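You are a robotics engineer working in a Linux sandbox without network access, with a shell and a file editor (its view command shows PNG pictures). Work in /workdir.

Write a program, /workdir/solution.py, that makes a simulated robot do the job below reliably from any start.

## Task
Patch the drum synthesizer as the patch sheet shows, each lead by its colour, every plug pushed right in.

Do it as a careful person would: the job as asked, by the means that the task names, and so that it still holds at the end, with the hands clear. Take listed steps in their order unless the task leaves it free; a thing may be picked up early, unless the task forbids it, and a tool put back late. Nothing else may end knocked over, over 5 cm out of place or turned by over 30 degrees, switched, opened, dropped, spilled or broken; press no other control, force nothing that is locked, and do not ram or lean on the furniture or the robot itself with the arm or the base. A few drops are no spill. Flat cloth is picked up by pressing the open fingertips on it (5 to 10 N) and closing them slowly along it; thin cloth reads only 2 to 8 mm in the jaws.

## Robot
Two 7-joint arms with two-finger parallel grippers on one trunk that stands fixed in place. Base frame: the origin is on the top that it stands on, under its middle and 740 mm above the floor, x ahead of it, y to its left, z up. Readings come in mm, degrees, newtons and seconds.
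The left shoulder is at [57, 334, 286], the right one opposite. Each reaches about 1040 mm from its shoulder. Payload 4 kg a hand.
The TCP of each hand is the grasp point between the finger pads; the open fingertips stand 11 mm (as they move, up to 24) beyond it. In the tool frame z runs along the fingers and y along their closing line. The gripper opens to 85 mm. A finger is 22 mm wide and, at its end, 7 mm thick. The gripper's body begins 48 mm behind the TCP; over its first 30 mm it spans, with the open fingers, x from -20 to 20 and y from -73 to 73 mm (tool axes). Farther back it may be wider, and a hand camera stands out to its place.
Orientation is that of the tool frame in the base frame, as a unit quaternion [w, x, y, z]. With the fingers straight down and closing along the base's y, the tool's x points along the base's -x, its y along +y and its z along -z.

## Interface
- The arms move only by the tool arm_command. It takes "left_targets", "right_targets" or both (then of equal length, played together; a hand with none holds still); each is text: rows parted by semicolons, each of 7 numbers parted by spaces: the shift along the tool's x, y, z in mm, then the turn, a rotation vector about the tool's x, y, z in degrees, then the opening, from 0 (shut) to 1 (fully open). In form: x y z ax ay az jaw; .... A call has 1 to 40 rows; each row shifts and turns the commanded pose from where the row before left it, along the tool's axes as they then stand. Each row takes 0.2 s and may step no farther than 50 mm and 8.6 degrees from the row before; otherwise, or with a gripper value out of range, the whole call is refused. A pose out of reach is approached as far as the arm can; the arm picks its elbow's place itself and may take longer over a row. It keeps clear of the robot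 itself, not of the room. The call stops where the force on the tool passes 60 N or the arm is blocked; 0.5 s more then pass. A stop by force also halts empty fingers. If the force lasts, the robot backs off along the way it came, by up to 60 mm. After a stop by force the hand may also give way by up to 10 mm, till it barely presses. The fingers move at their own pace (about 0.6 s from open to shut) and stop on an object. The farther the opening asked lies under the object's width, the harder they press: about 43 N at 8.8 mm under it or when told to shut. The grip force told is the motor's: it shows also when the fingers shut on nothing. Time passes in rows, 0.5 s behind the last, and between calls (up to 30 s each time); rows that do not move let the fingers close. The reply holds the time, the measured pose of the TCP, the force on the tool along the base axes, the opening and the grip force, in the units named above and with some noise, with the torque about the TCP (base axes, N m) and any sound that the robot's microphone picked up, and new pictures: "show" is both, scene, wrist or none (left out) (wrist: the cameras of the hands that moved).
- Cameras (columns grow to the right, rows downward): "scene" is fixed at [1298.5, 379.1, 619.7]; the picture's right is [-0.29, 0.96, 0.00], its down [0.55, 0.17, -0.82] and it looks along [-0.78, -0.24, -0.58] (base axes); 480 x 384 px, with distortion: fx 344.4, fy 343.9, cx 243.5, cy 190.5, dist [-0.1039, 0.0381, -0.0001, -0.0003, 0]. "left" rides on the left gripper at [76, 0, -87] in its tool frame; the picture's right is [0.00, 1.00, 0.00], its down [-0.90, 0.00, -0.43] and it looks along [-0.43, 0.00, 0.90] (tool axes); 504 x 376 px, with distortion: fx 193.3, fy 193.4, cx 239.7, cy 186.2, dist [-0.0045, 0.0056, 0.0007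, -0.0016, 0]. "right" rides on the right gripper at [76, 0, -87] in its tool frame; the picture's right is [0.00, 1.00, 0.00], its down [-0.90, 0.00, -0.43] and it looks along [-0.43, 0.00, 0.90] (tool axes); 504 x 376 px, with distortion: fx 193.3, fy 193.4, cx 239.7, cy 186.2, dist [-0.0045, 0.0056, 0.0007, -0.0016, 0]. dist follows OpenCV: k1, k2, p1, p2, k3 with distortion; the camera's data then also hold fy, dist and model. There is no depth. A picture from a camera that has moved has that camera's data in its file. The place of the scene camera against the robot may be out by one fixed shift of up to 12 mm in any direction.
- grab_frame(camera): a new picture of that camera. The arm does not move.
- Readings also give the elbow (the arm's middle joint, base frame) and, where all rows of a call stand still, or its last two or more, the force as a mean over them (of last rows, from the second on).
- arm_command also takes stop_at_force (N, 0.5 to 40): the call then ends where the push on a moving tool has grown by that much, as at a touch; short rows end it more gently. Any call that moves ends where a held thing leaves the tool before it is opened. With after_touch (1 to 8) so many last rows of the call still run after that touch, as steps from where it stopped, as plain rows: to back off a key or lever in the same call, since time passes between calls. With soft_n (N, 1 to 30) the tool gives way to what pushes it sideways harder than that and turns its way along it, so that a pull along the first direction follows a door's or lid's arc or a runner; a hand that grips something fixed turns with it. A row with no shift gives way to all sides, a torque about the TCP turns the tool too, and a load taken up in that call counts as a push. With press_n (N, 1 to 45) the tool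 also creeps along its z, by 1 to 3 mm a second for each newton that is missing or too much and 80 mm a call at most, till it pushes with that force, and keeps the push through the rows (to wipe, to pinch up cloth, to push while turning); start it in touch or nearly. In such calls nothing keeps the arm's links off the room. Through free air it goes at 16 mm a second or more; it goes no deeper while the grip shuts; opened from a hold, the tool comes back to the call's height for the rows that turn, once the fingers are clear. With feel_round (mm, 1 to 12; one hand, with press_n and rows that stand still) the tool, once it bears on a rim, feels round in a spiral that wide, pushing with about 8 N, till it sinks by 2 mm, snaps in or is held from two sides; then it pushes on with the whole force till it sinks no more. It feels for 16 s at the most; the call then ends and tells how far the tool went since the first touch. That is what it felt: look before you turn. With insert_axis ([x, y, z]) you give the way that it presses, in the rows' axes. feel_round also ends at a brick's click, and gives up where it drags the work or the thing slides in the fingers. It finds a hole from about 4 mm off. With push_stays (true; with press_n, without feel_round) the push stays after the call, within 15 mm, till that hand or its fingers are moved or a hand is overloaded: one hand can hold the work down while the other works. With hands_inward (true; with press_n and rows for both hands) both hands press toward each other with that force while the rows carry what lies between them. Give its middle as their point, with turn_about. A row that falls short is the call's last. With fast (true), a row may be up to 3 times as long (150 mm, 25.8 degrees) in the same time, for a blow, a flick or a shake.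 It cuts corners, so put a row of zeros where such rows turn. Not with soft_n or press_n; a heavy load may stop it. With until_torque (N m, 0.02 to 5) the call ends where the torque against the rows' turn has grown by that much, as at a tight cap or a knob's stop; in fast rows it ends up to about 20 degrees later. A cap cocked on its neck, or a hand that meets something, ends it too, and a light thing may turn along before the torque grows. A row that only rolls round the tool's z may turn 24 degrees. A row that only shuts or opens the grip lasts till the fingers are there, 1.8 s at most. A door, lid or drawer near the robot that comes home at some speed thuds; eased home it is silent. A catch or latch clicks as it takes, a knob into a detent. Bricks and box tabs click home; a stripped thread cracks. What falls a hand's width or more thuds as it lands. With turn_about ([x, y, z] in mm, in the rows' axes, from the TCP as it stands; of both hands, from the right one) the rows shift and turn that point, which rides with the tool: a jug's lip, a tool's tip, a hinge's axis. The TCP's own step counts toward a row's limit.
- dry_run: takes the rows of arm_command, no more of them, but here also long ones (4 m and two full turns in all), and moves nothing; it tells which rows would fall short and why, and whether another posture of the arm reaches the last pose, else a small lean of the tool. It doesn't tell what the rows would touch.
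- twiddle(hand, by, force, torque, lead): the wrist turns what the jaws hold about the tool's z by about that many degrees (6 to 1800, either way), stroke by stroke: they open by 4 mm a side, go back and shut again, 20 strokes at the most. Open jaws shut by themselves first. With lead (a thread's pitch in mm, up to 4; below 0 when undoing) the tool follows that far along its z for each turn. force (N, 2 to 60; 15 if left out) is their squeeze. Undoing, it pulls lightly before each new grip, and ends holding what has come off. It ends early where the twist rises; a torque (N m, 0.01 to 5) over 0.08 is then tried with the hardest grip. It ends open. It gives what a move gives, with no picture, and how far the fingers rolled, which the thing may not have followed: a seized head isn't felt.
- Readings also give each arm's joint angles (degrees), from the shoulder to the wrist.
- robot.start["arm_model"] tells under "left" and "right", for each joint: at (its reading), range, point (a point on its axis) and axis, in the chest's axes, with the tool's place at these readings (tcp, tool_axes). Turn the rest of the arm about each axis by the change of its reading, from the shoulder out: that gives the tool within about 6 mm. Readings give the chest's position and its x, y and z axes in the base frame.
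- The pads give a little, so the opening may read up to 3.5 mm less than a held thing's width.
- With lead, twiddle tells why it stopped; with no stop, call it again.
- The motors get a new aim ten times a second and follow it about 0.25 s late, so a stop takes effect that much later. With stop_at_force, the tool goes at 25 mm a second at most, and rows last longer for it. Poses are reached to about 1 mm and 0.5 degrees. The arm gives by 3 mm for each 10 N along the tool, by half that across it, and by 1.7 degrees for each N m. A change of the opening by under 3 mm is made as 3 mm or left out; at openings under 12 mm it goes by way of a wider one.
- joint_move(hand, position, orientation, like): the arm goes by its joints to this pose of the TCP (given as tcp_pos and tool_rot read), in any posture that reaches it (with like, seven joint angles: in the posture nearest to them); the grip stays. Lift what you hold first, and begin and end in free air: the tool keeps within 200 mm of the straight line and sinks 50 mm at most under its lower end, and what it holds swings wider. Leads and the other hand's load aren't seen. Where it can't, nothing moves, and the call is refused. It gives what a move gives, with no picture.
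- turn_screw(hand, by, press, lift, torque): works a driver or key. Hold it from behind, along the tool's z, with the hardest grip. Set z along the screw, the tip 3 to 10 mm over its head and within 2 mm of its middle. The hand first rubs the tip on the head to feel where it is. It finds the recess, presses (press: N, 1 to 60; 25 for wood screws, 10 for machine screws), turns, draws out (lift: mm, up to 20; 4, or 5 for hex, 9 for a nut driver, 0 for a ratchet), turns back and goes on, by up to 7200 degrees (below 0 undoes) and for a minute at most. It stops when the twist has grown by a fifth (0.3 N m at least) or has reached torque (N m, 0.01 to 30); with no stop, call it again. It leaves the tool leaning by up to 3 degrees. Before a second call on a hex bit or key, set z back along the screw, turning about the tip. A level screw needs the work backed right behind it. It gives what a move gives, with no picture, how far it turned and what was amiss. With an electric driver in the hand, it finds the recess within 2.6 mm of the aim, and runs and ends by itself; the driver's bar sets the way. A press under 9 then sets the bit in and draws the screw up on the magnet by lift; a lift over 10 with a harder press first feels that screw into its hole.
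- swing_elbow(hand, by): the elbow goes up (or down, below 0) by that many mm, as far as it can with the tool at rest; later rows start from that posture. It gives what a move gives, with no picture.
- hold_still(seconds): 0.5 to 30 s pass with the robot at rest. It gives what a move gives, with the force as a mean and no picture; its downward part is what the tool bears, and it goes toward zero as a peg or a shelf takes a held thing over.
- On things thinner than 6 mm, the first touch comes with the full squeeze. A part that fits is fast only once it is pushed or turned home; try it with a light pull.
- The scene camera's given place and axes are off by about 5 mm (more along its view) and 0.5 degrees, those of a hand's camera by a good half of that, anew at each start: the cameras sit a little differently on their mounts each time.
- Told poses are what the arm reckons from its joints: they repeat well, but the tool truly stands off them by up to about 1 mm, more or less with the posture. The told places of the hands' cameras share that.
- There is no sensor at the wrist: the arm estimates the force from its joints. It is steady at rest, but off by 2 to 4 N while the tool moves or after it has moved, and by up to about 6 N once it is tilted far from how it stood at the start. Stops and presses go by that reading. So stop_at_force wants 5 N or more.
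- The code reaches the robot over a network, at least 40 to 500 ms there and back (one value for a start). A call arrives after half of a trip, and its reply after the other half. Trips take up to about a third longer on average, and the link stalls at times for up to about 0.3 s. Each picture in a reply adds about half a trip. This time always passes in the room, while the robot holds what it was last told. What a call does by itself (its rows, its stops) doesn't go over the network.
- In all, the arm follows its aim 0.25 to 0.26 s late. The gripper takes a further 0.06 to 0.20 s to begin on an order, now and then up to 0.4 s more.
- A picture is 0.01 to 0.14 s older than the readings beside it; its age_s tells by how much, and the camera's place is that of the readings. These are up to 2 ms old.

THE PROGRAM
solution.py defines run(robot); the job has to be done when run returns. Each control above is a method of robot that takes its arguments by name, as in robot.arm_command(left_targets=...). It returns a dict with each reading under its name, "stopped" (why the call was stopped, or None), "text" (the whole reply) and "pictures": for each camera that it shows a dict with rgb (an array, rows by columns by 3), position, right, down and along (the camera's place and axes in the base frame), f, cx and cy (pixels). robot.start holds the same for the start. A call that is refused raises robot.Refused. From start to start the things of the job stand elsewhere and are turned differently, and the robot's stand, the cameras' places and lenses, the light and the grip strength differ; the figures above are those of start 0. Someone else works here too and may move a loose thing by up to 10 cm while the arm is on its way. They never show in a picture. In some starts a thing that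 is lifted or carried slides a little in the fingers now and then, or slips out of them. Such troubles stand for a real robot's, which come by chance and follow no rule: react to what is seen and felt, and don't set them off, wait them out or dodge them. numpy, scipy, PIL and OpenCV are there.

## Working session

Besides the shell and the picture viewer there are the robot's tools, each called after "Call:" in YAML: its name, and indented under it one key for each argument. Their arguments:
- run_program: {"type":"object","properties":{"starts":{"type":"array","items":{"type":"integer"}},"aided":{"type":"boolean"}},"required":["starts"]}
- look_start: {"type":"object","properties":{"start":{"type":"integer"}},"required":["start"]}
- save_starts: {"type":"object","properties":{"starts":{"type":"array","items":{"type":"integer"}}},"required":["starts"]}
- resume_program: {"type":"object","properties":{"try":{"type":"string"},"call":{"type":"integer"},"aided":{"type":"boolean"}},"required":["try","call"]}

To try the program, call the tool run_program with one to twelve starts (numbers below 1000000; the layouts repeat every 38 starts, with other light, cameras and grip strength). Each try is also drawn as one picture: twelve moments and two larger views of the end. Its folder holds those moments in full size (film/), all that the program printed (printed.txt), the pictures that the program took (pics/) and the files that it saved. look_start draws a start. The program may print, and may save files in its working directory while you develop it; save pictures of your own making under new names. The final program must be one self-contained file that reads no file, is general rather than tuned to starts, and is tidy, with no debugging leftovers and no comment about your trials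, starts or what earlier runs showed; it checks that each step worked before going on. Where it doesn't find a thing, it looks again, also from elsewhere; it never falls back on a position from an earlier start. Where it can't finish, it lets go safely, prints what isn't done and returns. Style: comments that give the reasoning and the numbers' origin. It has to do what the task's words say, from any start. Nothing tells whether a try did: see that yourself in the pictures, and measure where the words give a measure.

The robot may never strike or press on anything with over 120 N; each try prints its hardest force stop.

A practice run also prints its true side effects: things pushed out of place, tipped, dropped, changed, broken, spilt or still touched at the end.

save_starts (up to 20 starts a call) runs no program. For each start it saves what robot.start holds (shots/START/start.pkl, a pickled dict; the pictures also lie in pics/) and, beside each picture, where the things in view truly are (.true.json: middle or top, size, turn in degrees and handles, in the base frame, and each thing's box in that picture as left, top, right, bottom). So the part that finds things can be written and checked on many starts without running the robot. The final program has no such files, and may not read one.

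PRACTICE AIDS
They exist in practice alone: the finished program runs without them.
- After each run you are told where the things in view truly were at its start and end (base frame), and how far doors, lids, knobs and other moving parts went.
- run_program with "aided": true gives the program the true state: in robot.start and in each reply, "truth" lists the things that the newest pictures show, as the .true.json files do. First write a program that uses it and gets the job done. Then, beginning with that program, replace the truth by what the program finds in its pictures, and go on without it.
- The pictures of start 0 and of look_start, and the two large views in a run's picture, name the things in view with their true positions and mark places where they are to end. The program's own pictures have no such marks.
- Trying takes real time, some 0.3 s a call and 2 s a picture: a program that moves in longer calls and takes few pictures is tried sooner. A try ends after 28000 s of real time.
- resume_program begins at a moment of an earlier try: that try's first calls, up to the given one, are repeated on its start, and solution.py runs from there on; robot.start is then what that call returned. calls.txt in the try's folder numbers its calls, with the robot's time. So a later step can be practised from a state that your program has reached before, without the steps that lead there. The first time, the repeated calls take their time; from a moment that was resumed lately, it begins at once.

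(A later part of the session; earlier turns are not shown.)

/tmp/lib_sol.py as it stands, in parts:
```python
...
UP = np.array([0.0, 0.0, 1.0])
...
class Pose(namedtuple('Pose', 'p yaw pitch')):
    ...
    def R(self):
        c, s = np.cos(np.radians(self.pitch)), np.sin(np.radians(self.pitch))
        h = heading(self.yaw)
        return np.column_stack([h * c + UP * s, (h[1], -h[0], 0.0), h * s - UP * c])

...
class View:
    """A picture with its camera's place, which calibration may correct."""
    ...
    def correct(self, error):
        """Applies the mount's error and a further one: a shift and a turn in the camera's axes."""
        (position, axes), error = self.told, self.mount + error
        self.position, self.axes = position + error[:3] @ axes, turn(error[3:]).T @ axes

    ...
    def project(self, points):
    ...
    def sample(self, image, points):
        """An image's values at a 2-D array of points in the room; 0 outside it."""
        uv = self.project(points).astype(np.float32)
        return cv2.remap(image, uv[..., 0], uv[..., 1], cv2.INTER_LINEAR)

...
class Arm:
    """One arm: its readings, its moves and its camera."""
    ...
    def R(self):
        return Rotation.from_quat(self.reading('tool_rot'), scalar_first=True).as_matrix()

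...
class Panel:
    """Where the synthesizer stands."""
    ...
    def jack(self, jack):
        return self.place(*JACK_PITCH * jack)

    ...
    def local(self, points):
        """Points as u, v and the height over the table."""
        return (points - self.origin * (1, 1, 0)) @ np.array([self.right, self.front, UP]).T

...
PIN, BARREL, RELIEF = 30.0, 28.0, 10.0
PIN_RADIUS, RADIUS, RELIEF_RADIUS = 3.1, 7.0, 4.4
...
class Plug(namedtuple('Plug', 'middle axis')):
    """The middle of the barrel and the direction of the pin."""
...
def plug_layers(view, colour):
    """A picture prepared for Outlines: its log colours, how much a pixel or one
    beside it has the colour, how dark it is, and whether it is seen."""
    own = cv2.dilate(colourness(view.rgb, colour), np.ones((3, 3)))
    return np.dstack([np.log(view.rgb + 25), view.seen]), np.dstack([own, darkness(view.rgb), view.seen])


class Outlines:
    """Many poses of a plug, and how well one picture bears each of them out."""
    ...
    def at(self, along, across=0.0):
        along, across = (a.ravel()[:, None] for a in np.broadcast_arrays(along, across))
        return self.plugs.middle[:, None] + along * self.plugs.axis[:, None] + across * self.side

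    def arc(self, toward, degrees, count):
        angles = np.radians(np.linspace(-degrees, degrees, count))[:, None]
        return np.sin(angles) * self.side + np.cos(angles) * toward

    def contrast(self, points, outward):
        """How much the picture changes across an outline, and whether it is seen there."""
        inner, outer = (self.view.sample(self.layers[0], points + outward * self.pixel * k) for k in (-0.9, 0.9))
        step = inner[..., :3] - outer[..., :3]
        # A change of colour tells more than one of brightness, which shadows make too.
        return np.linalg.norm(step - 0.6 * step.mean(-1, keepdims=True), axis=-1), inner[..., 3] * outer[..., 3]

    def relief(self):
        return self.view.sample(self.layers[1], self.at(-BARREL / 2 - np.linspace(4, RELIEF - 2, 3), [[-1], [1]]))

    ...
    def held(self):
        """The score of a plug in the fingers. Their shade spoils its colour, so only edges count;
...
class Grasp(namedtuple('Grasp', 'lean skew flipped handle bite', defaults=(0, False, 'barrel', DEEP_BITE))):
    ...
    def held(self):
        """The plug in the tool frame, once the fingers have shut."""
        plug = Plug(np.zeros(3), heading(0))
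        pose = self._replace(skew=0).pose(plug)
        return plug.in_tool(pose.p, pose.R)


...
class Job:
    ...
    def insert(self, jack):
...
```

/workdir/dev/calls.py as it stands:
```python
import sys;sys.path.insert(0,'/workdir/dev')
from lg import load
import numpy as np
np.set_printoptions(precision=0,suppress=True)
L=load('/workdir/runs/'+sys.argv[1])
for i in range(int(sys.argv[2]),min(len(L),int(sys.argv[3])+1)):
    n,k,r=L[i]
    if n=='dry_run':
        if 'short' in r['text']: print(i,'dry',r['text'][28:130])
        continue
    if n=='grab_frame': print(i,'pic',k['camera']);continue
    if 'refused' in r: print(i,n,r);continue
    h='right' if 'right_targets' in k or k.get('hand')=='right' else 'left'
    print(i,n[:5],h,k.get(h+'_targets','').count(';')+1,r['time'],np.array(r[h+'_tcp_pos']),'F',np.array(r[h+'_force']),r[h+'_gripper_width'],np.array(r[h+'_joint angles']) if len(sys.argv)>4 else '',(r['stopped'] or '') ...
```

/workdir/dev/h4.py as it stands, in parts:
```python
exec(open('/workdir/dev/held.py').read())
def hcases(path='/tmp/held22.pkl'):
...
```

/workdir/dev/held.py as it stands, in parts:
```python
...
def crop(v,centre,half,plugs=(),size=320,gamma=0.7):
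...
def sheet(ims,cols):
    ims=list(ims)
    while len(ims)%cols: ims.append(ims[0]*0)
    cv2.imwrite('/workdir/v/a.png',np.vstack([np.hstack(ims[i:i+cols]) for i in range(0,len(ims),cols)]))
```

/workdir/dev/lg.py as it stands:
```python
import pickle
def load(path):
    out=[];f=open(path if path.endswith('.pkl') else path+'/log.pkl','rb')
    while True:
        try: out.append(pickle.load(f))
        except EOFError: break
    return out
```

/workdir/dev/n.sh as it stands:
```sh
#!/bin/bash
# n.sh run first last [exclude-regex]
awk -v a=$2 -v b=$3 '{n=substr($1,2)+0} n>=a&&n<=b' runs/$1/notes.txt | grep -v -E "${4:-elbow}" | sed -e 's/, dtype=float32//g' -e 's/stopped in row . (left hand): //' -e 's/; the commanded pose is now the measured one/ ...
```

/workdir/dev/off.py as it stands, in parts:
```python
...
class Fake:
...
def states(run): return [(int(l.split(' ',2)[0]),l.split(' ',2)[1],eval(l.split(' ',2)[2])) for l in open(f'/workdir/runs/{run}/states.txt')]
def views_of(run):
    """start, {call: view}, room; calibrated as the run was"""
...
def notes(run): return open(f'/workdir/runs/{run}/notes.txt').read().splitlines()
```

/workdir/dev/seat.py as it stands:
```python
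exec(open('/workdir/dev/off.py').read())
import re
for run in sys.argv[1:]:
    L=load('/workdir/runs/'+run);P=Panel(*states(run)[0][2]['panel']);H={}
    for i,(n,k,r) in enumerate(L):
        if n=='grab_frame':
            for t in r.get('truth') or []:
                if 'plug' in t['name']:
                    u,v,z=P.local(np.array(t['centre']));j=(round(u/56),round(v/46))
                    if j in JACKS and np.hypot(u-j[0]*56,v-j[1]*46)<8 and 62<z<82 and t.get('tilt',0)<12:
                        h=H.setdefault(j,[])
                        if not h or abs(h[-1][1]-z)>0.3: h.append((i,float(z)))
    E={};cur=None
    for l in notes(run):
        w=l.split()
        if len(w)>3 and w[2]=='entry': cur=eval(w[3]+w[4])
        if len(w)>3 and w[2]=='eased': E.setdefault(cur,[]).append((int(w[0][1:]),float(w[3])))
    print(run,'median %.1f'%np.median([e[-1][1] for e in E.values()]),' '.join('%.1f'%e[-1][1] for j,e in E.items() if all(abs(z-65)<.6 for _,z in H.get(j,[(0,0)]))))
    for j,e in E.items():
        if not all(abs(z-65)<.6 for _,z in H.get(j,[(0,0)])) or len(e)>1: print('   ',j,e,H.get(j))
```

```bash
cd /workdir; cat > dev/tk.py <<'E'
# tk.py run:troublecall ... : the last take picture before each, and the notes
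exec(open('/workdir/dev/held.py').read())
ims=[]
for a in sys.argv[1:]:
    run,cs=a.split(':');st,B,room=views_of(run);N=notes(run)
    for c in map(int,cs.split(',')):
        k=max(i for i,l in enumerate(N) if l.startswith('#') and l.split()[2]=='take' and int(l.split()[0][1:])<=c)
        n=int(N[k].split()[0][1:]);v=B[n];h=Arm(Fake(st),'left',v.rd)
        im=crop(v,h.p+h.R@np.array([0,0,15.])-UP*60,70,[],310,0.9);cv2.putText(im,run[9:]+':%d'%c,(5,18),0,0.55,(0,255,255),2);ims.append(im)
        print(run[9:],c,'|'.join(' '.join(l.split()[2:])[:110].replace('the force on the tool changed by as muc','F').replace('Grasp','').replace('(left hand): ','') for l in N[k-1:k+5] if l.startswith('#') and int(l.split()[0][1:])<=c and l.split()[2] in ('plan','stop','grip')))
sheet(ims,6)
E
python dev/tk.py 022_start31:686,768,796,819,872 022_start10:595,614,700,723,743,765 022_start19:335,612 022_start14:733,752 022_start25:418
```

```text
31 686 
31 768 grip 14.10 30.5 3.59 [0.3 0.7 3.8] [ 3.5 0.4 -2. ]|stop the arm was blocked (upper arm on someth [707.3 406. 91. ] -43.08 59.27 [ 1.1 0.5 -0.7] to [
31 796 stop the arm was blocked (upper arm on someth [726.6 401.8 67.8] -38.18 62.61 [ 0.7 3.3 -1.3] to |stop the arm was blocked (upper arm on someth [728.4 403.7 67.9] -37.52 62.70 [ 1.8 1.8 -1.9] to 
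31 819 stop the arm was blocked (upper arm on someth [720.1 481.3 58. ] -16.80 65.13 [ 1.4 0.9 -1.7] to |stop the arm was blocked (upper arm on someth [721.5 482.8 64.8] -16.95 65.23 [ 1.8 0.1 -2.3] to 
31 872 grip 13.70 30.5 1.10 [ 2.3 -0.2 5.9] [ 1.7 1.1 -1.2]|stop the arm was blocked (upper arm on someth [743.4 407.9 125.1] -42.49 58.95 [ 1.1 1.2 -1.6] to|stop the arm was blocked (upper arm on someth [748.6 406.7 137.3] -43.20 59.54 [-0.2 2.6 -1.6] to
10 595 stop Fh [662.4 373.8 35. ] 25.51 15.30 [-1. 0.1 1.1] to [66|stop Fh [662.9 373. 34.8] 25.53 15.54 [-0.3 -0.2 1. ] to [6|grip 3.30 33.9 1.79 [ 2.7 -0.3 11.9] [-1.4 -0.2 8.4]
10 614 plan relief 0 (lean=20, skew=0, flipped=True, handle='relief', bite=(6.631572553145068))|stop Fh [652.5 373.2 39.5] -145.76 17.10 [ 0.6 -0.6 0.9] to|stop Fh [651.7 373.6 39.8] -146.25 17.07 [ 0.8 -0.8 1. ] to
10 700 plan barrel 0 (lean=20, skew=0, flipped=True, handle='barrel', bite=(8.493275793450296))|stop Fh [651.5 365. 36.8] -147.22 25.79 [ 0.4 -0.4 1.4] to |stop Fh [651.1 364.9 36.9] -147.24 25.55 [1.1 0.3 1.8] to [
10 723 plan pin 0 (lean=0, skew=0, flipped=False, handle='pin', bite=(2.5721265666716837))|grip 0.00 24.1 2.64 [1.9 0.6 3.4] [1.4 2.1 3.2]
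10 743 plan pin 0 (lean=20, skew=28, flipped=True, handle='pin', bite=(3.8200096955716303))|grip 0.00 27.2 3.93 [0.1 0.6 1. ] [1.3 1.6 3.3]
10 765 plan relief 7 (lean=20, skew=28, flipped=True, handle='relief', bite=(9.0))|stop Fh [627.7 356.5 41. ] -129.23 32.76 [0.1 0.3 1.5] to [|stop Fh [627.8 356.4 40.6] -129.23 32.76 [0.1 0.7 1.9] to [|grip 0.00 27.2 2.21 [ 1.2 4. 11.1] [0. 1.5 9.3]
19 335 stop Fh [605.3 60.7 42.4] -84.79 65.86 [-1.7 -0.8 -0.5] to |stop Fh [605.7 60.4 40.7] -84.63 65.52 [-1.4 -0.9 -0.1] to 
19 612 grip 19.90 33.1 6.18 [ 0.1 -0.2 0.3] [-0.9 0.8 -0.4]
14 733 plan relief 0 (lean=20, skew=0, flipped=False, handle='relief', bite=(5.973813895170105))|grip 4.80 30.0 6.05 [-0.3 -0.2 0.1] [-1.4 1.1 0.4]
14 752 plan relief 0 (lean=20, skew=0, flipped=False, handle='relief', bite=(8.743517623635775))|grip 5.90 31.0 9.21 [ 0.2 -0.2 -0.4] [-1.2 0.8 1.3]
25 418 plan barrel 0 (lean=20, skew=28, flipped=True, handle='barrel', bite=(9.0))|stop Fh [593.2 349.2 45.2] -113.57 15.30 [-0.2 0.5 -1.7] to|grip 13.90 30.2 7.98 [1.6 1.5 1.3] [3.6 2.5 1.4]|stop Fh [588.8 348.5 45.8] -113.40 15.43 [-2.4 1.6 0.2] to |stop Fh [590.5 350.1 48. ] -113.12 14.89 [-2.3 1.9 0.2] to 
```

View /workdir/v/a.png

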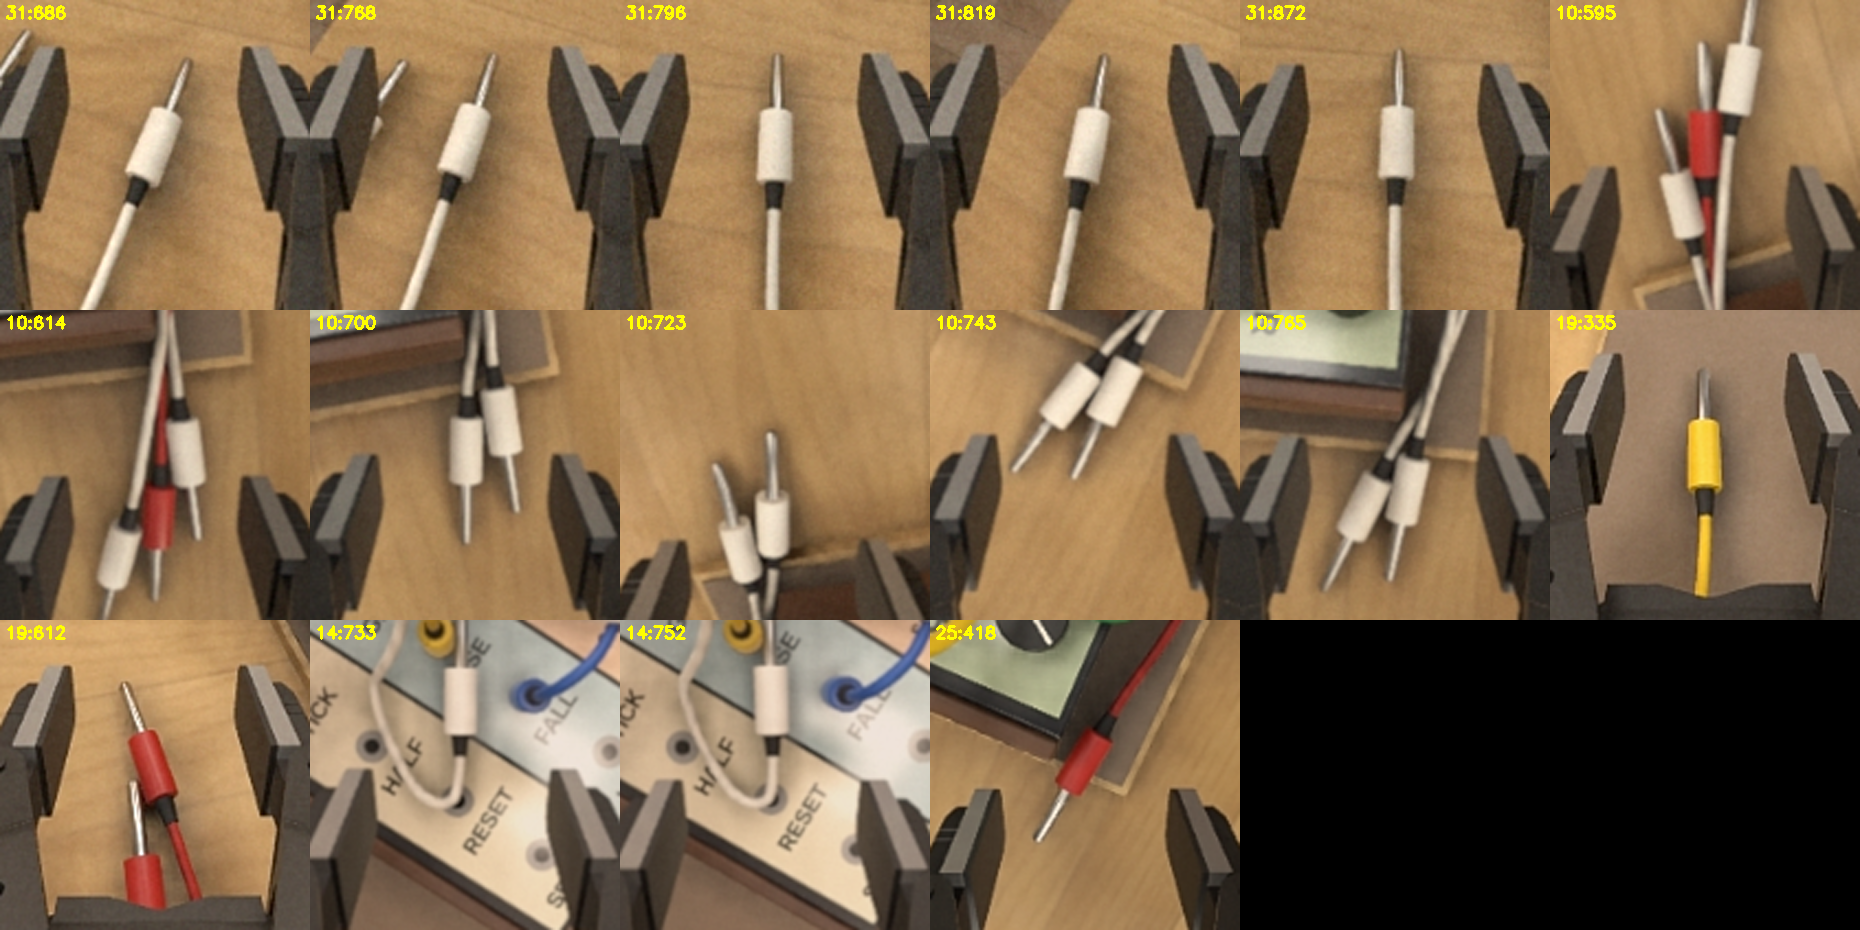

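```bash
cd /workdir; python dev/calls.py 022_start31 588 690 j | grep -v -E "dry|pic" | cut -c1-150 | head -30; python - <<'E'
import sys,glob;sys.path.insert(0,'dev')
from lg import load
import numpy as np
np.set_printoptions(precision=0,suppress=True)
for run in sorted(glob.glob('/workdir/runs/022*')):
    L=load(run);neg=[];bl=[];low=[]
    for i,(n,k,r) in enumerate(L):
        if 'left_joint angles' in r:
            if r['left_joint angles'][5]<0: neg.append(i)
            if r['left_elbow'][2]<330: low.append(i)
            if r.get('stopped') and 'blocked' in r['stopped']: bl.append(i)
    rng=lambda a:(a[0],a[-1],len(a)) if a else ''
    print(run[-10:],'wrist flipped',rng(neg),'blocked',bl,'elbow low',rng(low))
L=load('/workdir/runs/022_start31')
for i in (684,685,794,795): print(i,L[i][2].get('left_elbow'),L[i][2].get('stopped'))
E
```

```text
590 arm_c left 5 1318.1 [593. 436. 112.] F [ 1.  1. -1.] 84.7 [-172.  -58. -111.  100.  -87.   86.  130.]  
636 arm_c left 6 1344.5 [621. 431. 151.] F [ 1.  0. -1.] 50.0 [-156.  -56. -101.  105.  -90.   72.   93.]  
637 arm_c left 31 1351.7 [726. 410. 150.] F [ 0.  0. -2.] 50.0 [-168.  -76.  -88.   28.  -67.  103.  -87.]  
638 swing left 1 1355.0 [726. 410. 150.] F [-0. -1. -1.] 50.0 [-175.  -66. -150.   29.  -10.   92.  -98.]  
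639 arm_c left 9 1358.7 [726. 409.  87.] F [ 0. -1. -1.] 50.0 [-172.  -70. -142.   35.  -18.   84.  -97.]  
641 arm_c left 7 1362.1 [726. 409.  51.] F [ 1. -2. -0.] 24.1 [-171.  -71. -142.   39.  -20.   78.  -94.]  
642 arm_c left 6 1364.3 [726. 410.  27.] F [-0.  0. -0.] 24.1 [-170.  -73. -141.   40.  -20.   76.  -94.]  
643 arm_c left 1 1365.9 [726. 410.  28.] F [ 0. -0.  0.] 14.1 [-170.  -73. -141.   40.  -20.   76.  -94.]  
644 arm_c left 10 1369.8 [726. 410.  98.] F [1. 1. 0.] 14.1 [-171.  -69. -140.   36.  -19.   84.  -94.]  
648 arm_c left 12 1374.8 [699. 407.  97.] F [ 0. -1.  0.] 13.7 [-175.  -75. -131.   20.  -30.  102. -124.]  
649 arm_c left 6 1377.7 [698. 407.  52.] F [-1. -0.  1.] 13.7 [-174.  -78. -130.   24.  -32.   98. -125.]  
650 arm_c left 6 1379.8 [699. 406.  28.] F [0. 1. 0.] 13.7 [-174.  -80. -130.   24.  -33.   96. -124.]  
651 arm_c left 1 1381.2 [699. 406.  27.] F [-0. -0. -2.] 19.6 [-174.  -80. -130.   25.  -33.   95. -124.]  
652 arm_c left 7 1384.8 [699. 407.  87.] F [ 1.  0. -2.] 19.6 [-175.  -76. -129.   21.  -33.  102. -124.]  
655 arm_c left 33 1394.4 [662. 441. 162.] F [ 2.  0. -3.] 85.1 [-150.  -76.  -78.   82.  -81.   84.   12.]  
656 arm_c left 13 1398.0 [628. 473. 172.] F [ 2.  1. -1.] 85.1 [-170.  -65.  -93.   80.  -84.   99.  111.]  
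660 arm_c left 3 1401.9 [614. 435. 160.] F [-0.  2. -0.] 85.1 [-164.  -66.  -91.   86.  -84.   98.  112.]  
661 arm_c left 9 1405.9 [600. 401. 120.] F [-2. -0. -0.] 85.1 [-159.  -68.  -92.   94.  -86.   95.  114.]  
679 arm_c left 16 1421.5 [599. 401. 242.] F [ 1.  0. -1.] 50.3 [-159.  -56.  -89.   84.  -75.  100.  105.]  
680 arm_c left 9 1424.2 [678. 417. 326.] F [ 2. -0.  0.] 50.3 [-170.  -48. -104.  100. -108.   97.  113.]  
681 swing left 1 1426.0 [678. 417. 326.] F [ 2.  2. -0.] 50.3 [-175.  -40. -119.  100. -100.   85.  117.]  ['left hand out of reach, approached as far
682 arm_c left 4 1427.7 [678. 417. 203.] F [ 2.  1. -0.] 50.3 [-175.  -57. -117.  106. -115.   95.  129.]  
683 arm_c left 16 1433.8 [677. 417.  81.] F [ 2.  1. -0.] 50.3 [-176.  -76. -118.  107. -131.  104.  134.]  
685 arm_c left 7 1437.2 [678. 417.  45.] F [ 3.  2. -1.] 28.5 [-176.  -81. -118.  105. -135.  104.  134.]  
686 arm_c left 6 1439.5 [680. 414.  28.] F [ 4.  2. -1.] 28.5 [-175.  -85. -118.  104. -139.  106.  134.]  
688 arm_c left 24 1449.5 [678. 416. 231.] F [ 3.  1. -2.] 28.5 [-170.  -64. -101.  105. -121.  107.  119.]  
689 arm_c left 4 1451.2 [681. 414. 326.] F [ 4.  0. -1.] 28.5 [-168.  -53.  -98.  100. -113.  102.  111.]  
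022_start0 wrist flipped (31, 745, 175) blocked [] elbow low 
022_start1 wrist flipped (32, 598, 256) blocked [] elbow low 
22_start10 wrist flipped (32, 286, 28) blocked [] elbow low 
22_start14 wrist flipped (31, 808, 268) blocked [] elbow low (716, 722, 2)
22_start19 wrist flipped (67, 729, 203) blocked [522] elbow low (507, 612, 12)
22_start25 wrist flipped (32, 608, 108) blocked [] elbow low 
22_start28 wrist flipped (32, 1024, 293) blocked [754] elbow low (592, 595, 2)
22_start31 wrist flipped (32, 540, 70) blocked [767, 768, 772, 773, 795, 796, 818, 819, 871, 872, 874, 877, 878, 883] elbow low (686, 884, 22)
022_start4 wrist flipped (32, 576, 62) blocked [] elbow low (422, 564, 4)
022_start7 wrist flipped (31, 288, 55) blocked [] elbow low 
684 None None
685 [473.9, 283.0, 346.0] None
794 [477.0, 282.9, 325.9] None
795 [476.2, 281.0, 328.9] stopped in row 4 (left hand): the arm was blocked (upper arm on something outside); the commanded pose is now the measured one
```

```bash
cd /workdir; python - <<'E'
exec(open('/workdir/dev/off.py').read())
np.set_printoptions(precision=0,suppress=True,linewidth=200)
for run in sorted(glob.glob('/workdir/runs/022*')):
    L=load(run);run=run.split('/')[-1];S=states(run);J={};j=None
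    for i,(n,k,r) in enumerate(L):
        if 'left_joint angles' in r: j=np.array(r['left_joint angles']);p=np.array(r['left_tcp_pos'])
        J[i]=j,p
    odd=[(n,c,J[n]) for n,c,_ in S if J[n][0][1]<10 or J[n][0][5]<0 or np.abs(J[n][0][[0,2,4]]).max()>130]
    print(run,len(S),'odd',len(odd))
    for n,c,(j,p) in odd[:3]: print('   ',n,c,j,p)
    if run.endswith('t1'): print([(J[n][0]).astype(int).tolist() for n,c,_ in S])
E
python dev/calls.py 022_start31 474 545 j | grep -v -E "dry|pic" | cut -c1-130 | awk 'NR%2==1' | head -20
```

```text
022_start0 14 odd 6
    99 green [ 42.  37.  58.  64. 149. -93. -48.] [570. 206. 325.]
    412 red [  -8.   36.  -55.   66. -151.  -91.   49.] [534. 165. 325.]
    475 red [ -12.   54.  -18.   68. -140.  -54.  102.] [719. 456.  87.]
022_start1 12 odd 9
    101 green [ 36.  38.  54.  60. 150. -95. -49.] [586. 220. 326.]
    143 green [  34.   44.   54.   48.  145. -100.  -51.] [619. 189. 326.]
    186 yellow [  23.   49.   48.   36.  144. -105.  -41.] [659. 228. 325.]
[[59, 20, 15, 113, -10, 27, 6], [4, 50, -58, 39, 42, 103, 107], [36, 38, 53, 59, 149, -95, -49], [33, 44, 53, 47, 145, -100, -51], [22, 48, 48, 35, 144, -104, -41], [43, 40, 55, 56, 147, -96, -49], [26, 41, 48, 50, 149, -98, -22], [28, 50, 50, 31, 141, -106, -42], [40, 52, 59, 39, 153, -85, -45], [3, 30, -24, 65, 11, 86, -102], [-1, 31, -46, 69, -157, -87, 22], [-10, 51, -60, 45, -153, -81, 45]]
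022_start10 29 odd 7
    427 purple [31.  8.  5. 99.  2. 53. -8.] [483. 135. 325.]
    837 purple [-63. -34. -91.  91. -41.  69.  20.] [ 287. -106.  325.]
    875 purple [-62. -35. -90.  91. -42.  70.  20.] [ 286. -106.  325.]
022_start14 19 odd 12
    100 green [ 37.  40.  57.  58. 148. -96. -48.] [593. 218. 325.]
    141 green [  32.   44.   51.   46.  146. -100.  -52.] [626. 186. 325.]
    185 yellow [  22.   49.   47.   34.  144. -105.  -42.] [664. 226. 325.]
022_start19 19 odd 11
    102 green [ 46.  20.  69.  91. 161. -82. -48.] [457. 352. 325.]
    180 green [-30.   5.  20. 123. -77.  40. 107.] [497. 551. 326.]
    266 yellow [ -46.   30.  -61.   78. -154.  -87.   47.] [503. 409. 326.]
022_start25 13 odd 2
    102 green [ 39.  38.  56.  62. 149. -94. -49.] [580. 211. 324.]
    513 white [ -10.   50.  -58.   47. -156.  -80.   45.] [680. 115. 325.]
022_start28 22 odd 15
    267 purple [  26.   45.   52.   45.  145. -101.  -53.] [641. 251. 325.]
    307 purple [  25.   54.   49.   22.  139. -111.  -46.] [665. 146. 325.]
    351 red [ 38.  55.  60.  32. 151. -90. -47.] [735. 152. 325.]
022_start31 24 odd 15
    102 green [ 34.  39.  54.  58. 149. -95. -50.] [598. 229. 325.]
    467 red [  56.   35.  -21.  108. -140.  -53.   42.] [291.  -6.  98.]
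    483 red [-152.  -24. -152.   77. -174.  -84.   79.] [503. 315. 325.]
022_start4 14 odd 1
    99 green [ 43.  37.  58.  64. 150. -94. -48.] [565. 195. 324.]
022_start7 20 odd 1
    102 green [ 43.  36.  58.  65. 149. -93. -47.] [564. 191. 326.]
477 arm_c left 23 1057.3 [502. 316. 324.] F [ 0.  0. -0.] 50.3 [-149.  -25. -148.   77. -175.  -84.   81.]  
479 arm_c left 21 1067.5 [504. 315.  87.] F [-1. -0.  1.] 50.3 [-156.  -40. -158.  100. -176.  -47.   72.]  
483 arm_c left 2 1079.0 [503. 315. 325.] F [ 0. -0. -1.] 50.3 [-152.  -24. -152.   77. -174.  -84.   79.]  
491 arm_c left 30 1092.2 [588. 198. 166.] F [ 1.  1. -1.] 85.1 [-161.  -36. -142.  122. -104.   58.  138.]  
501 arm_c left 11 1107.2 [697. 430. 325.] F [-0.  1.  0.] 85.1 [-175.  -56.  -95.   48.  -82.  108.   82.]  ['left hand out of rea
514 arm_c left 8 1116.4 [568. 217. 325.] F [ 1.  2. -1.] 85.1 [-131.  -47.  -82.   84.  -68.   98.   81.]  
518 arm_c left 19 1133.3 [580. 369. 153.] F [ 1. -1. -2.] 85.1 [-149.  -68.  -90.   75.  -60.   96.   88.]  
523 arm_c left 11 1144.7 [496. 308. 325.] F [ 2.  2. -0.] 50.3 [-173.  -36. -117.   96.  -67.  112.  141.]  
525 arm_c left 2 1147.4 [495. 307. 279.] F [2. 2. 1.] 50.3 [-175.  -39. -120.  100.  -67.  108.  147.]  
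528 arm_c left 7 1159.4 [497. 308.  59.] F [ 2.  2. -0.] 24.4 [-176.  -73. -117.  103.  -85.  113.  172.]  
530 arm_c left 1 1162.9 [496. 308.  36.] F [ 1.  2. -0.] 14.1 [-175.  -76. -118.  103.  -87.  113.  174.]  
534 arm_c left 40 1182.2 [419. 119. 226.] F [ 2.  1. -3.] 14.1 [-68. -42. -79. 139. -98.  30.  69.]  
536 arm_c left 21 1198.4 [354. -36.  63.] F [ 2.  1. -2.] 14.1 [ -92.  -56. -148.   87. -169.  -59.   60.]  
538 arm_c left 2 1202.2 [355. -37.  40.] F [-0. -4.  3.] 14.1 [ -92.  -59. -148.   86. -169.  -57.   59.]  
540 arm_c left 4 1205.9 [356. -35.  97.] F [ 1. -2.  0.] 19.6 [ -91.  -53. -147.   86. -167.  -62.   61.]  
```

```bash
cd /workdir; cat > dev/mkseat.py <<'E'
exec(open('/workdir/dev/off.py').read())
out=[]
for run in sys.argv[2:]:
    st,B,room=views_of(run);S=states(run);P=room.panel
    for n,v in B.items():
        if v.name!='left': continue
        past=[s for s in S if s[0]<=n]
        if not past: continue
        seated=past[-1][2]['seated'];H={}
        for t in v.truth or []:
            if 'plug' in t['name']:
                u,w,z=P.local(np.array(t['centre']));j=(round(u/56),round(w/46))
                if j in seated and np.hypot(u-j[0]*56,w-j[1]*46)<8 and 62<z<85 and t.get('tilt',0)<12: H[j]=z-65
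        room.seated=seated
        if len(seated)>=4 and v.position[2]<300:
            P2=Panel(*past[-1][2]['panel'])
            for j,col in seated.items():
                m=P2.jack(j)+UP*14;d=m-v.position;el=np.degrees(np.arcsin(-d[2]/np.linalg.norm(d)));uv=v.project(m)
                if el<62 and np.linalg.norm(d)<360 and 15<uv[0]<489 and 15<uv[1]<361 and d@v.axes[2]>0 and v.seen[int(uv[1]),int(uv[0])]>0:
                    x0,y0=max(int(uv[0])-60,0),max(int(uv[1])-60,0);lens={k:x for k,x in v.lens.items() if k!='rgb'};lens['cx']-=x0;lens['cy']-=y0
                    out.append(dict(run=run,call=n,jack=j,colour=col,h=H.get(j),el=el,dist=np.linalg.norm(d),place=P2.jack(j),
                      view=dict(name=v.name,lens=lens,mount=v.mount,rgb=v.rgb[y0:y0+120,x0:x0+120].astype(np.float16),told=v.told,seen=v.seen[y0:y0+120,x0:x0+120].astype(np.uint8))))
pickle.dump(out,open(sys.argv[1],'wb'));print(len(out),sum(c['h'] is not None and c['h']>2 for c in out))
E
python dev/mkseat.py /tmp/seat22.pkl $(ls runs | grep ^022)
cat > dev/s2.py <<'E'
exec(open('/workdir/dev/held.py').read())
def scases(path='/tmp/seat22.pkl'):
    for c in pickle.load(open(path,'rb')):
        v=View.__new__(View);v.__dict__=dict(c['view']);v.rgb=v.rgb.astype(np.float32);v.seen=v.seen.astype(np.float32);v.correct(0);c['v']=v
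        yield c
E
cat > /tmp/t.py <<'E'
exec(open('/workdir/dev/s2.py').read())
C=list(scases());rng=np.random.default_rng(1)
A=[c for c in C if c['h'] is not None and c['h']>2];B=[c for c in C if c['h']==0]
ims=[]
for c in [A[i] for i in rng.choice(len(A),20,replace=False)]+[B[i] for i in rng.choice(len(B),20,replace=False)]:
    im=crop(c['v'],c['place']+UP*16,int(32*193/c['dist']*1.2),[Plug(c['place']+UP*14,-UP)],188,0.9);cv2.putText(im,'%s %d%d h%d e%d d%d'%(c['run'][9:],*c['jack'],c['h'],c['el'],c['dist']),(2,12),0,0.42,(0,0,0),2);cv2.putText(im,'%s %d%d h%d e%d d%d'%(c['run'][9:],*c['jack'],c['h'],c['el'],c['dist']),(2,12),0,0.42,(0,255,255),1);ims.append(im)
sheet(ims,10)
E
python /tmp/t.py
```

```text
1848 172
```

View /workdir/v/a.png

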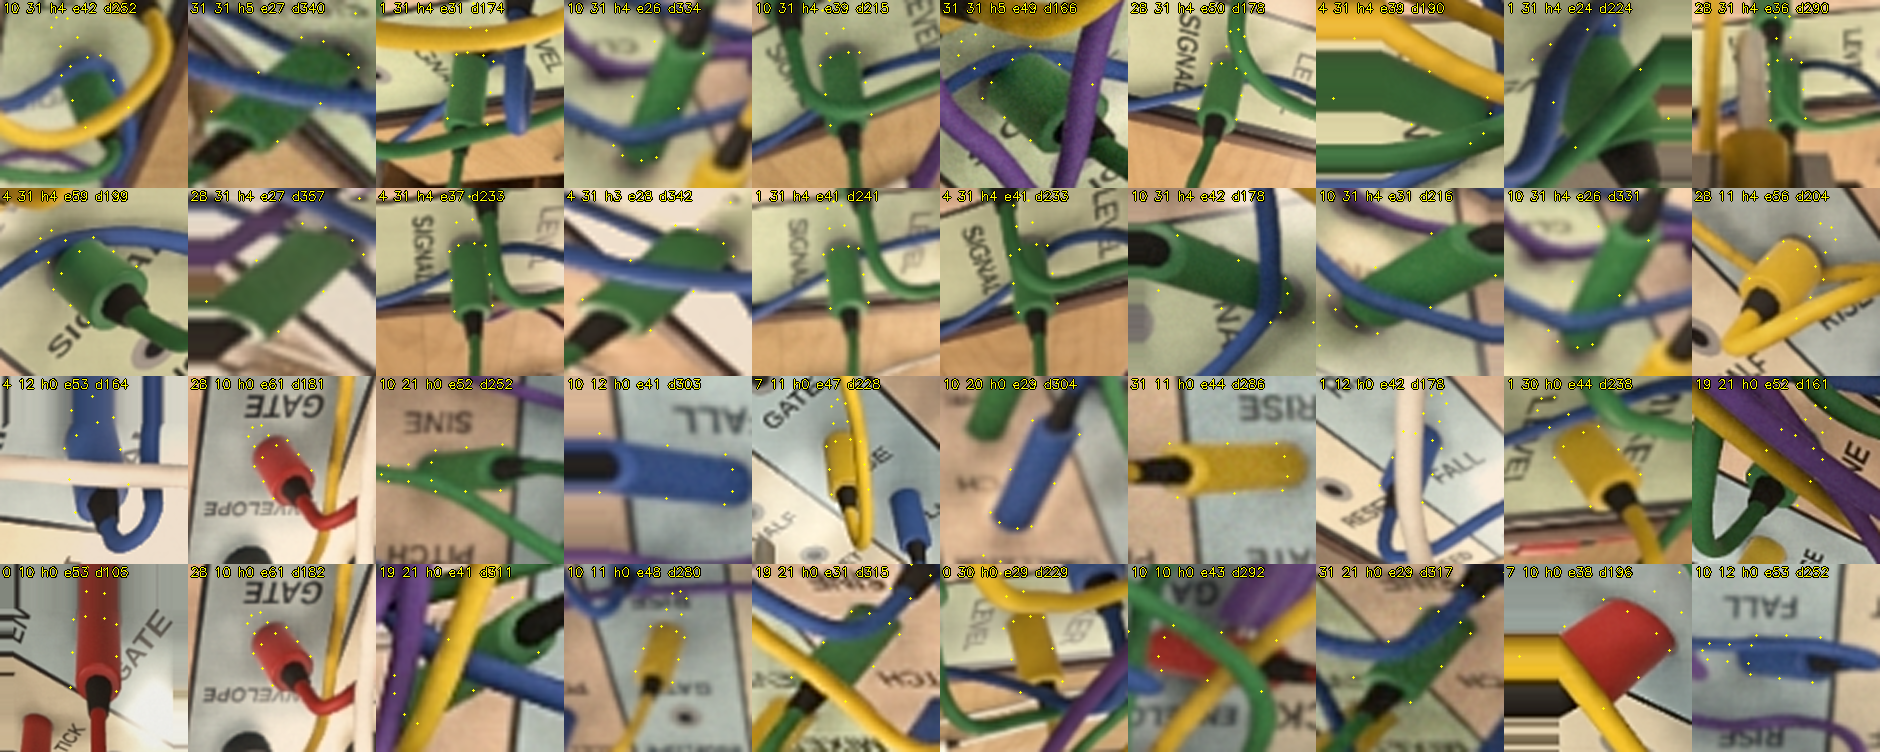

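```bash
cd /workdir; cat > /tmp/t.py <<'E'
exec(open('/workdir/dev/s2.py').read())
C=list(scases());hs=np.arange(-3,9.1,0.5)
def standing(o):
    def edge(points,outward):
        step,seen=o.contrast(points,outward)
        own=o.view.sample(o.layers[1],points-outward*o.pixel*1.2)[...,0]
        return np.mean(own*step/(step+0.25)*seen,1)
    half=BARREL/2
    rel=o.relief()
    foot=edge(o.at(half)+o.arc(o.near,60,7)*RADIUS,o.ahead)
    neck=edge(o.at(-half)+o.arc(o.near,40,5)*RELIEF_RADIUS,-o.ahead)
    far=o.at(-half)+o.arc(-o.near,75,6)[:,[0,1,4,5]]*RADIUS
    back=edge(far,-o.ahead)
    fill=o.view.sample(o.layers[1],o.at(np.linspace(2-half,half-2,8),[[-4],[4]]))
    return np.array([foot,neck,back,np.mean(fill[...,0],1),np.mean(rel[...,1],1)])
for c in C:
    pl=Plug(c['place']+UP*(14+hs[:,None]),np.tile(-UP,(len(hs),1)))
    c['F']=standing(Outlines(c['v'],plug_layers(c['v'],c['colour']),pl))
pickle.dump([{k:x for k,x in c.items() if k not in('v','view')} for c in C],open('/tmp/F.pkl','wb'))
K=[c for c in C if c['h'] is not None]
for name,w in (('foot',(1,0,0,0,0)),('neck',(0,1,0,0,0)),('back',(0,0,1,0,0)),('3',(1,1,1,0,0)),('all',(1,1,1,1,1)),('all2',(1,1,0.5,0,0.5))):
    for lo,hi in ((0,35),(35,48),(48,62)):
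        k=[c for c in K if lo<=c['el']<hi];e=np.array([hs[np.argmax(np.array(w)@c['F'])]-c['h'] for c in k]);p=np.array([c['h']>2 for c in k])
        print(name,lo,len(k),'home: med %.1f bad %.2f'%(np.median(e[~p]),np.mean(e[~p]>2)),'proud: med %.1f bad %.2f'%(np.median(e[p]),np.mean(e[p]<-2)),p.sum())
E
python /tmp/t.py
```

```text
foot 0 377 home: med 1.0 bad 0.20 proud: med 0.5 bad 0.16 64
foot 35 714 home: med 1.0 bad 0.15 proud: med 0.0 bad 0.07 59
foot 48 507 home: med 1.0 bad 0.30 proud: med 1.5 bad 0.06 49
neck 0 377 home: med 0.5 bad 0.04 proud: med -0.5 bad 0.25 64
neck 35 714 home: med 1.0 bad 0.10 proud: med 0.0 bad 0.08 59
neck 48 507 home: med 1.0 bad 0.24 proud: med 1.0 bad 0.06 49
back 0 377 home: med -3.0 bad 0.01 proud: med -4.0 bad 0.77 64
back 35 714 home: med -2.0 bad 0.04 proud: med -6.5 bad 0.81 59
back 48 507 home: med -1.5 bad 0.08 proud: med -5.5 bad 0.65 49
3 0 377 home: med 0.5 bad 0.03 proud: med 0.0 bad 0.17 64
3 35 714 home: med 0.5 bad 0.04 proud: med 0.0 bad 0.05 59
3 48 507 home: med 1.0 bad 0.17 proud: med 0.5 bad 0.00 49
all 0 377 home: med 0.0 bad 0.05 proud: med -0.2 bad 0.22 64
all 35 714 home: med 0.0 bad 0.03 proud: med -0.5 bad 0.17 59
all 48 507 home: med 0.5 bad 0.08 proud: med 0.0 bad 0.08 49
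all2 0 377 home: med 0.5 bad 0.06 proud: med 0.0 bad 0.17 64
all2 35 714 home: med 0.5 bad 0.03 proud: med 0.0 bad 0.07 59
all2 48 507 home: med 0.5 bad 0.14 proud: med 0.5 bad 0.04 49
```

```bash
cd /workdir; cat > /tmp/t2.py <<'E'
import pickle,numpy as np,collections
C=pickle.load(open('/tmp/F.pkl','rb'));hs=np.arange(-3,9.1,0.5);rng=np.random.default_rng(0)
G=collections.defaultdict(list)
for c in C:
    if c['el']<55 and (c['h'] is not None or c['colour']=='purple'): G[c['run'][9:],c['jack'],c['colour'],None if c['h'] is None else c['h']>2].append(c)
for w in ((1,1,1,0,0),(1,1,1,1,1),(1,1,0.5,0,0.5),(1,1,0,0,0),(1,1,0.5,0.5,1)):
    R={False:[],True:[]};bad=collections.Counter()
    for k,cs in G.items():
        if len(cs)>=5 and k[3] is not None:
            for _ in range(100):
                h=hs[np.argmax(sum(np.array(w)@cs[i]['F'] for i in rng.choice(len(cs),4,replace=False)))];R[k[3]].append(h)
                if (h>2.2)!=k[3]: bad[k[:3]]+=1
    print(w,[(np.percentile(R[p],[1,10,50,90,99]).tolist(),len(R[p])) for p in (False,True)],bad.most_common(5))
w=np.array((1,1,0.5,0,0.5))
print([(k[0],k[1],len(cs),float(hs[np.argmax(sum(w@c['F'] for c in cs))])) for k,cs in G.items() if k[2]=='purple'])
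E
python /tmp/t2.py
```

```text
(1, 1, 1, 0, 0) [([-2.0, -0.5, 0.5, 1.0, 2.0], 6700), ([2.0, 3.0, 4.0, 5.0, 6.0], 700)] [(('1', (3, 0), 'yellow'), 26), (('14', (3, 1), 'green'), 12), (('10', (3, 1), 'green'), 10), (('14', (2, 3), 'white'), 8), (('31', (3, 0), 'yellow'), 6)]
(1, 1, 1, 1, 1) [([-2.5, -1.0, 0.0, 1.0, 1.5], 6700), ([1.0, 2.5, 3.5, 5.0, 5.5], 700)] [(('28', (3, 1), 'green'), 17), (('10', (3, 1), 'green'), 16), (('28', (1, 1), 'yellow'), 13), (('4', (3, 1), 'green'), 12), (('14', (2, 0), 'blue'), 3)]
(1, 1, 0.5, 0, 0.5) [([-1.5, -0.5, 0.5, 1.0, 2.0], 6700), ([2.0, 3.0, 4.0, 5.0, 6.0], 700)] [(('14', (3, 1), 'green'), 9), (('1', (3, 0), 'yellow'), 7), (('10', (3, 1), 'green'), 7), (('14', (1, 2), 'blue'), 2), (('25', (3, 0), 'yellow'), 2)]
(1, 1, 0, 0, 0) [([-1.0, 0.0, 1.0, 1.5, 3.0], 6700), ([2.5, 3.5, 4.5, 5.050000000000011, 6.0], 700)] [(('1', (3, 0), 'yellow'), 46), (('14', (3, 1), 'green'), 22), (('14', (2, 3), 'white'), 21), (('25', (3, 0), 'yellow'), 18), (('10', (1, 1), 'yellow'), 10)]
(1, 1, 0.5, 0.5, 1) [([-2.0, -0.5, 0.0, 1.0, 1.5], 6700), ([1.0, 2.5, 4.0, 5.0, 6.0], 700)] [(('10', (3, 1), 'green'), 16), (('28', (3, 1), 'green'), 11), (('4', (3, 1), 'green'), 8), (('14', (3, 1), 'green'), 6), (('28', (1, 1), 'yellow'), 3)]
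[('0', (2, 2), 7, 0.5), ('0', (3, 3), 5, 0.0), ('1', (2, 2), 8, 0.5), ('1', (3, 3), 8, 1.0), ('10', (2, 2), 37, 0.5), ('14', (2, 2), 15, 0.5), ('14', (3, 3), 23, 1.0), ('19', (2, 2), 12, 1.0), ('19', (3, 3), 6, 1.0), ('25', (2, 2), 9, 1.0), ('25', (3, 3), 5, 0.5), ('28', (2, 2), 12, 0.0), ('28', (3, 3), 7, 4.5), ('31', (2, 2), 13, 1.0), ('31', (3, 3), 14, 1.0), ('4', (2, 2), 13, 0.5), ('4', (3, 3), 5, 3.5), ('7', (2, 2), 9, 0.5), ('7', (3, 3), 5, 4.5)]
```

```bash
cd /workdir; python dev/seat.py $(ls runs | grep ^022) | cut -c1-230; dev/n.sh 022_start1 160 186 'elbow|follow|held' 150; dev/n.sh 022_start0 155 200 'elbow|follow|held' 150 | head -24
```

```text
022_start0 median -0.5 -0.1 -0.3 -0.6 -0.4 -0.7 -0.4 -0.4 -0.6 -0.5 -0.5
    (3, 1) [(182, 3.9), (196, -0.4)] [(203, 65.0)]
    (2, 2) [(322, -0.9)] None
    (3, 3) [(366, -0.7)] None
022_start1 median -0.1 -0.5 -0.1 -0.1 0.0 -0.1 -0.1 -0.3 -0.2 -0.2
    (3, 1) [(182, 0.4)] [(189, 67.0), (228, 68.0), (248, 69.0)]
    (2, 2) [(312, 0.0)] None
    (3, 3) [(353, 0.1)] None
022_start10 median -0.6 -0.8 -0.7 -0.7 -0.6 -0.6 -0.8 -0.6 -0.4 -0.4
    (3, 1) [(183, 0.2)] [(190, 69.0)]
    (2, 2) [(389, -0.7)] None
022_start14 median -0.7 -0.6 -0.8 -0.8 -0.5 -0.8 -0.7 -1.2 -0.7 -0.6
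    (3, 1) [(181, -0.9)] [(188, 66.0)]
    (2, 2) [(307, -0.6)] None
    (3, 3) [(351, -0.7)] None
022_start19 median -0.5 -0.6 -0.5 -0.5 -0.5 -0.6 -0.5 -0.2 -0.5 -0.4 -0.5
    (2, 2) [(442, -0.1)] None
    (3, 3) [(486, -0.4)] None
022_start25 median -0.6 -0.6 -1.1 -0.5 -0.8 -0.6 -0.6 -0.8 -0.6 -0.7 -0.7
    (2, 2) [(309, -0.5)] None
    (3, 3) [(352, -0.9)] None
022_start28 median -0.8 -0.8 -0.8 -0.9 -1.0 -1.0 -0.6 -1.0
    (3, 1) [(180, 1.6)] [(187, 69.0)]
    (1, 1) [(219, 0.7)] [(226, 66.0), (248, 67.0), (270, 68.0), (288, 69.0)]
    (2, 2) [(303, -0.9)] None
    (3, 3) [(346, 1.4)] None
022_start31 median -0.4 -0.6 -0.2 -0.5 -0.7 -0.6 -0.3 -0.1 -0.3 -0.3
    (3, 1) [(184, -0.3)] [(191, 70.0)]
    (2, 2) [(309, -0.5)] None
    (3, 3) [(352, 2.0), (366, 2.8), (380, 2.2), (394, -0.5)] None
022_start4 median -1.4 -1.4 -2.0 -1.3 -1.4 -1.5 -1.8 -1.4 -1.9 -1.7
    (3, 1) [(182, 1.0)] [(189, 68.0), (288, 69.0)]
    (2, 2) [(382, -1.9)] None
    (3, 3) [(445, 1.4)] None
022_start7 median -0.4 -0.4 -0.5 -0.1 -0.5 -0.4 -0.3 -0.5 -0.4 -0.6
    (3, 1) [(184, 1.7)] [(191, 69.0)]
    (2, 2) [(309, 2.0), (324, -0.6)] None
    (3, 3) [(369, 0.7)] None
#161 312s grip 14.10 32.7 8.87 [-0.2 -0.4 0.4] [-0.4 -1. 3.1]
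#164 316s carry (3, 1) -125.00 190.00 0 [182]
#179 360s stop F [659.9 227.5 118.8] -135.08 0.02 [ 0.9 -0.5 2.7] to [659.7 227.7 106.5]
#181 363s press 5.30 7.60 0.20 8.00 [ 0.6 -0. ] [-14. -0.1 43.7] heard: snap
#182 365s eased 0.40 8.00 [-3.7 -1.3 23.8]
#186 378s === step yellow
#156 254s take green [-110.5 82.1 30.6] [-17.3 -89.6 -40.8] [ 0. -0.6 -0.3] [1.9]
#159 259s grip 13.70 42.6 9.83 [ 0. -0.4 -0.7] [-0.3 0.2 0.4]
#162 263s carry (3, 1) -125.00 190.00 0 [184]
#177 297s stop F [646.1 215.1 125. ] -136.31 -0.06 [-1.2 0.9 -0.1] to [645.2 215.3 106.5]
#179 300s press 11.50 7.60 10.10 7.60 [ 1.8 -1. ] [-15.9 4.3 45.1] 
#180 301s boost 9.80 7.60 [-13.7 3.2 48.1] None
#181 302s boost 3.90 7.60 [-2.3 0.9 6.9] heard: snap the force on the tool passed its limit at 60 N (the readings are from after the stop)
#182 304s eased 3.90 7.60 [-0.5 0. 4.6]
#186 310s stop F [631.8 201.1 85.1] -136.42 -0.00 [-0.5 1.2 1.3] to [630.7 201.5 82.5]
#189 315s comb -1 1.50 True [-1.6 -0.9 -0.7]
#193 321s stop F [645.4 215. 117.2] -136.42 0.04 [-0.1 0.2 0.9] to [645.2 215.3 106.5]
#195 324s press 3.70 7.60 -0.40 7.60 [ 1.4 -1. ] [-14.6 3. 44.4] 
#196 326s eased -0.40 7.60 [-4.8 -0.4 25.8]
#200 338s === step yellow
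```

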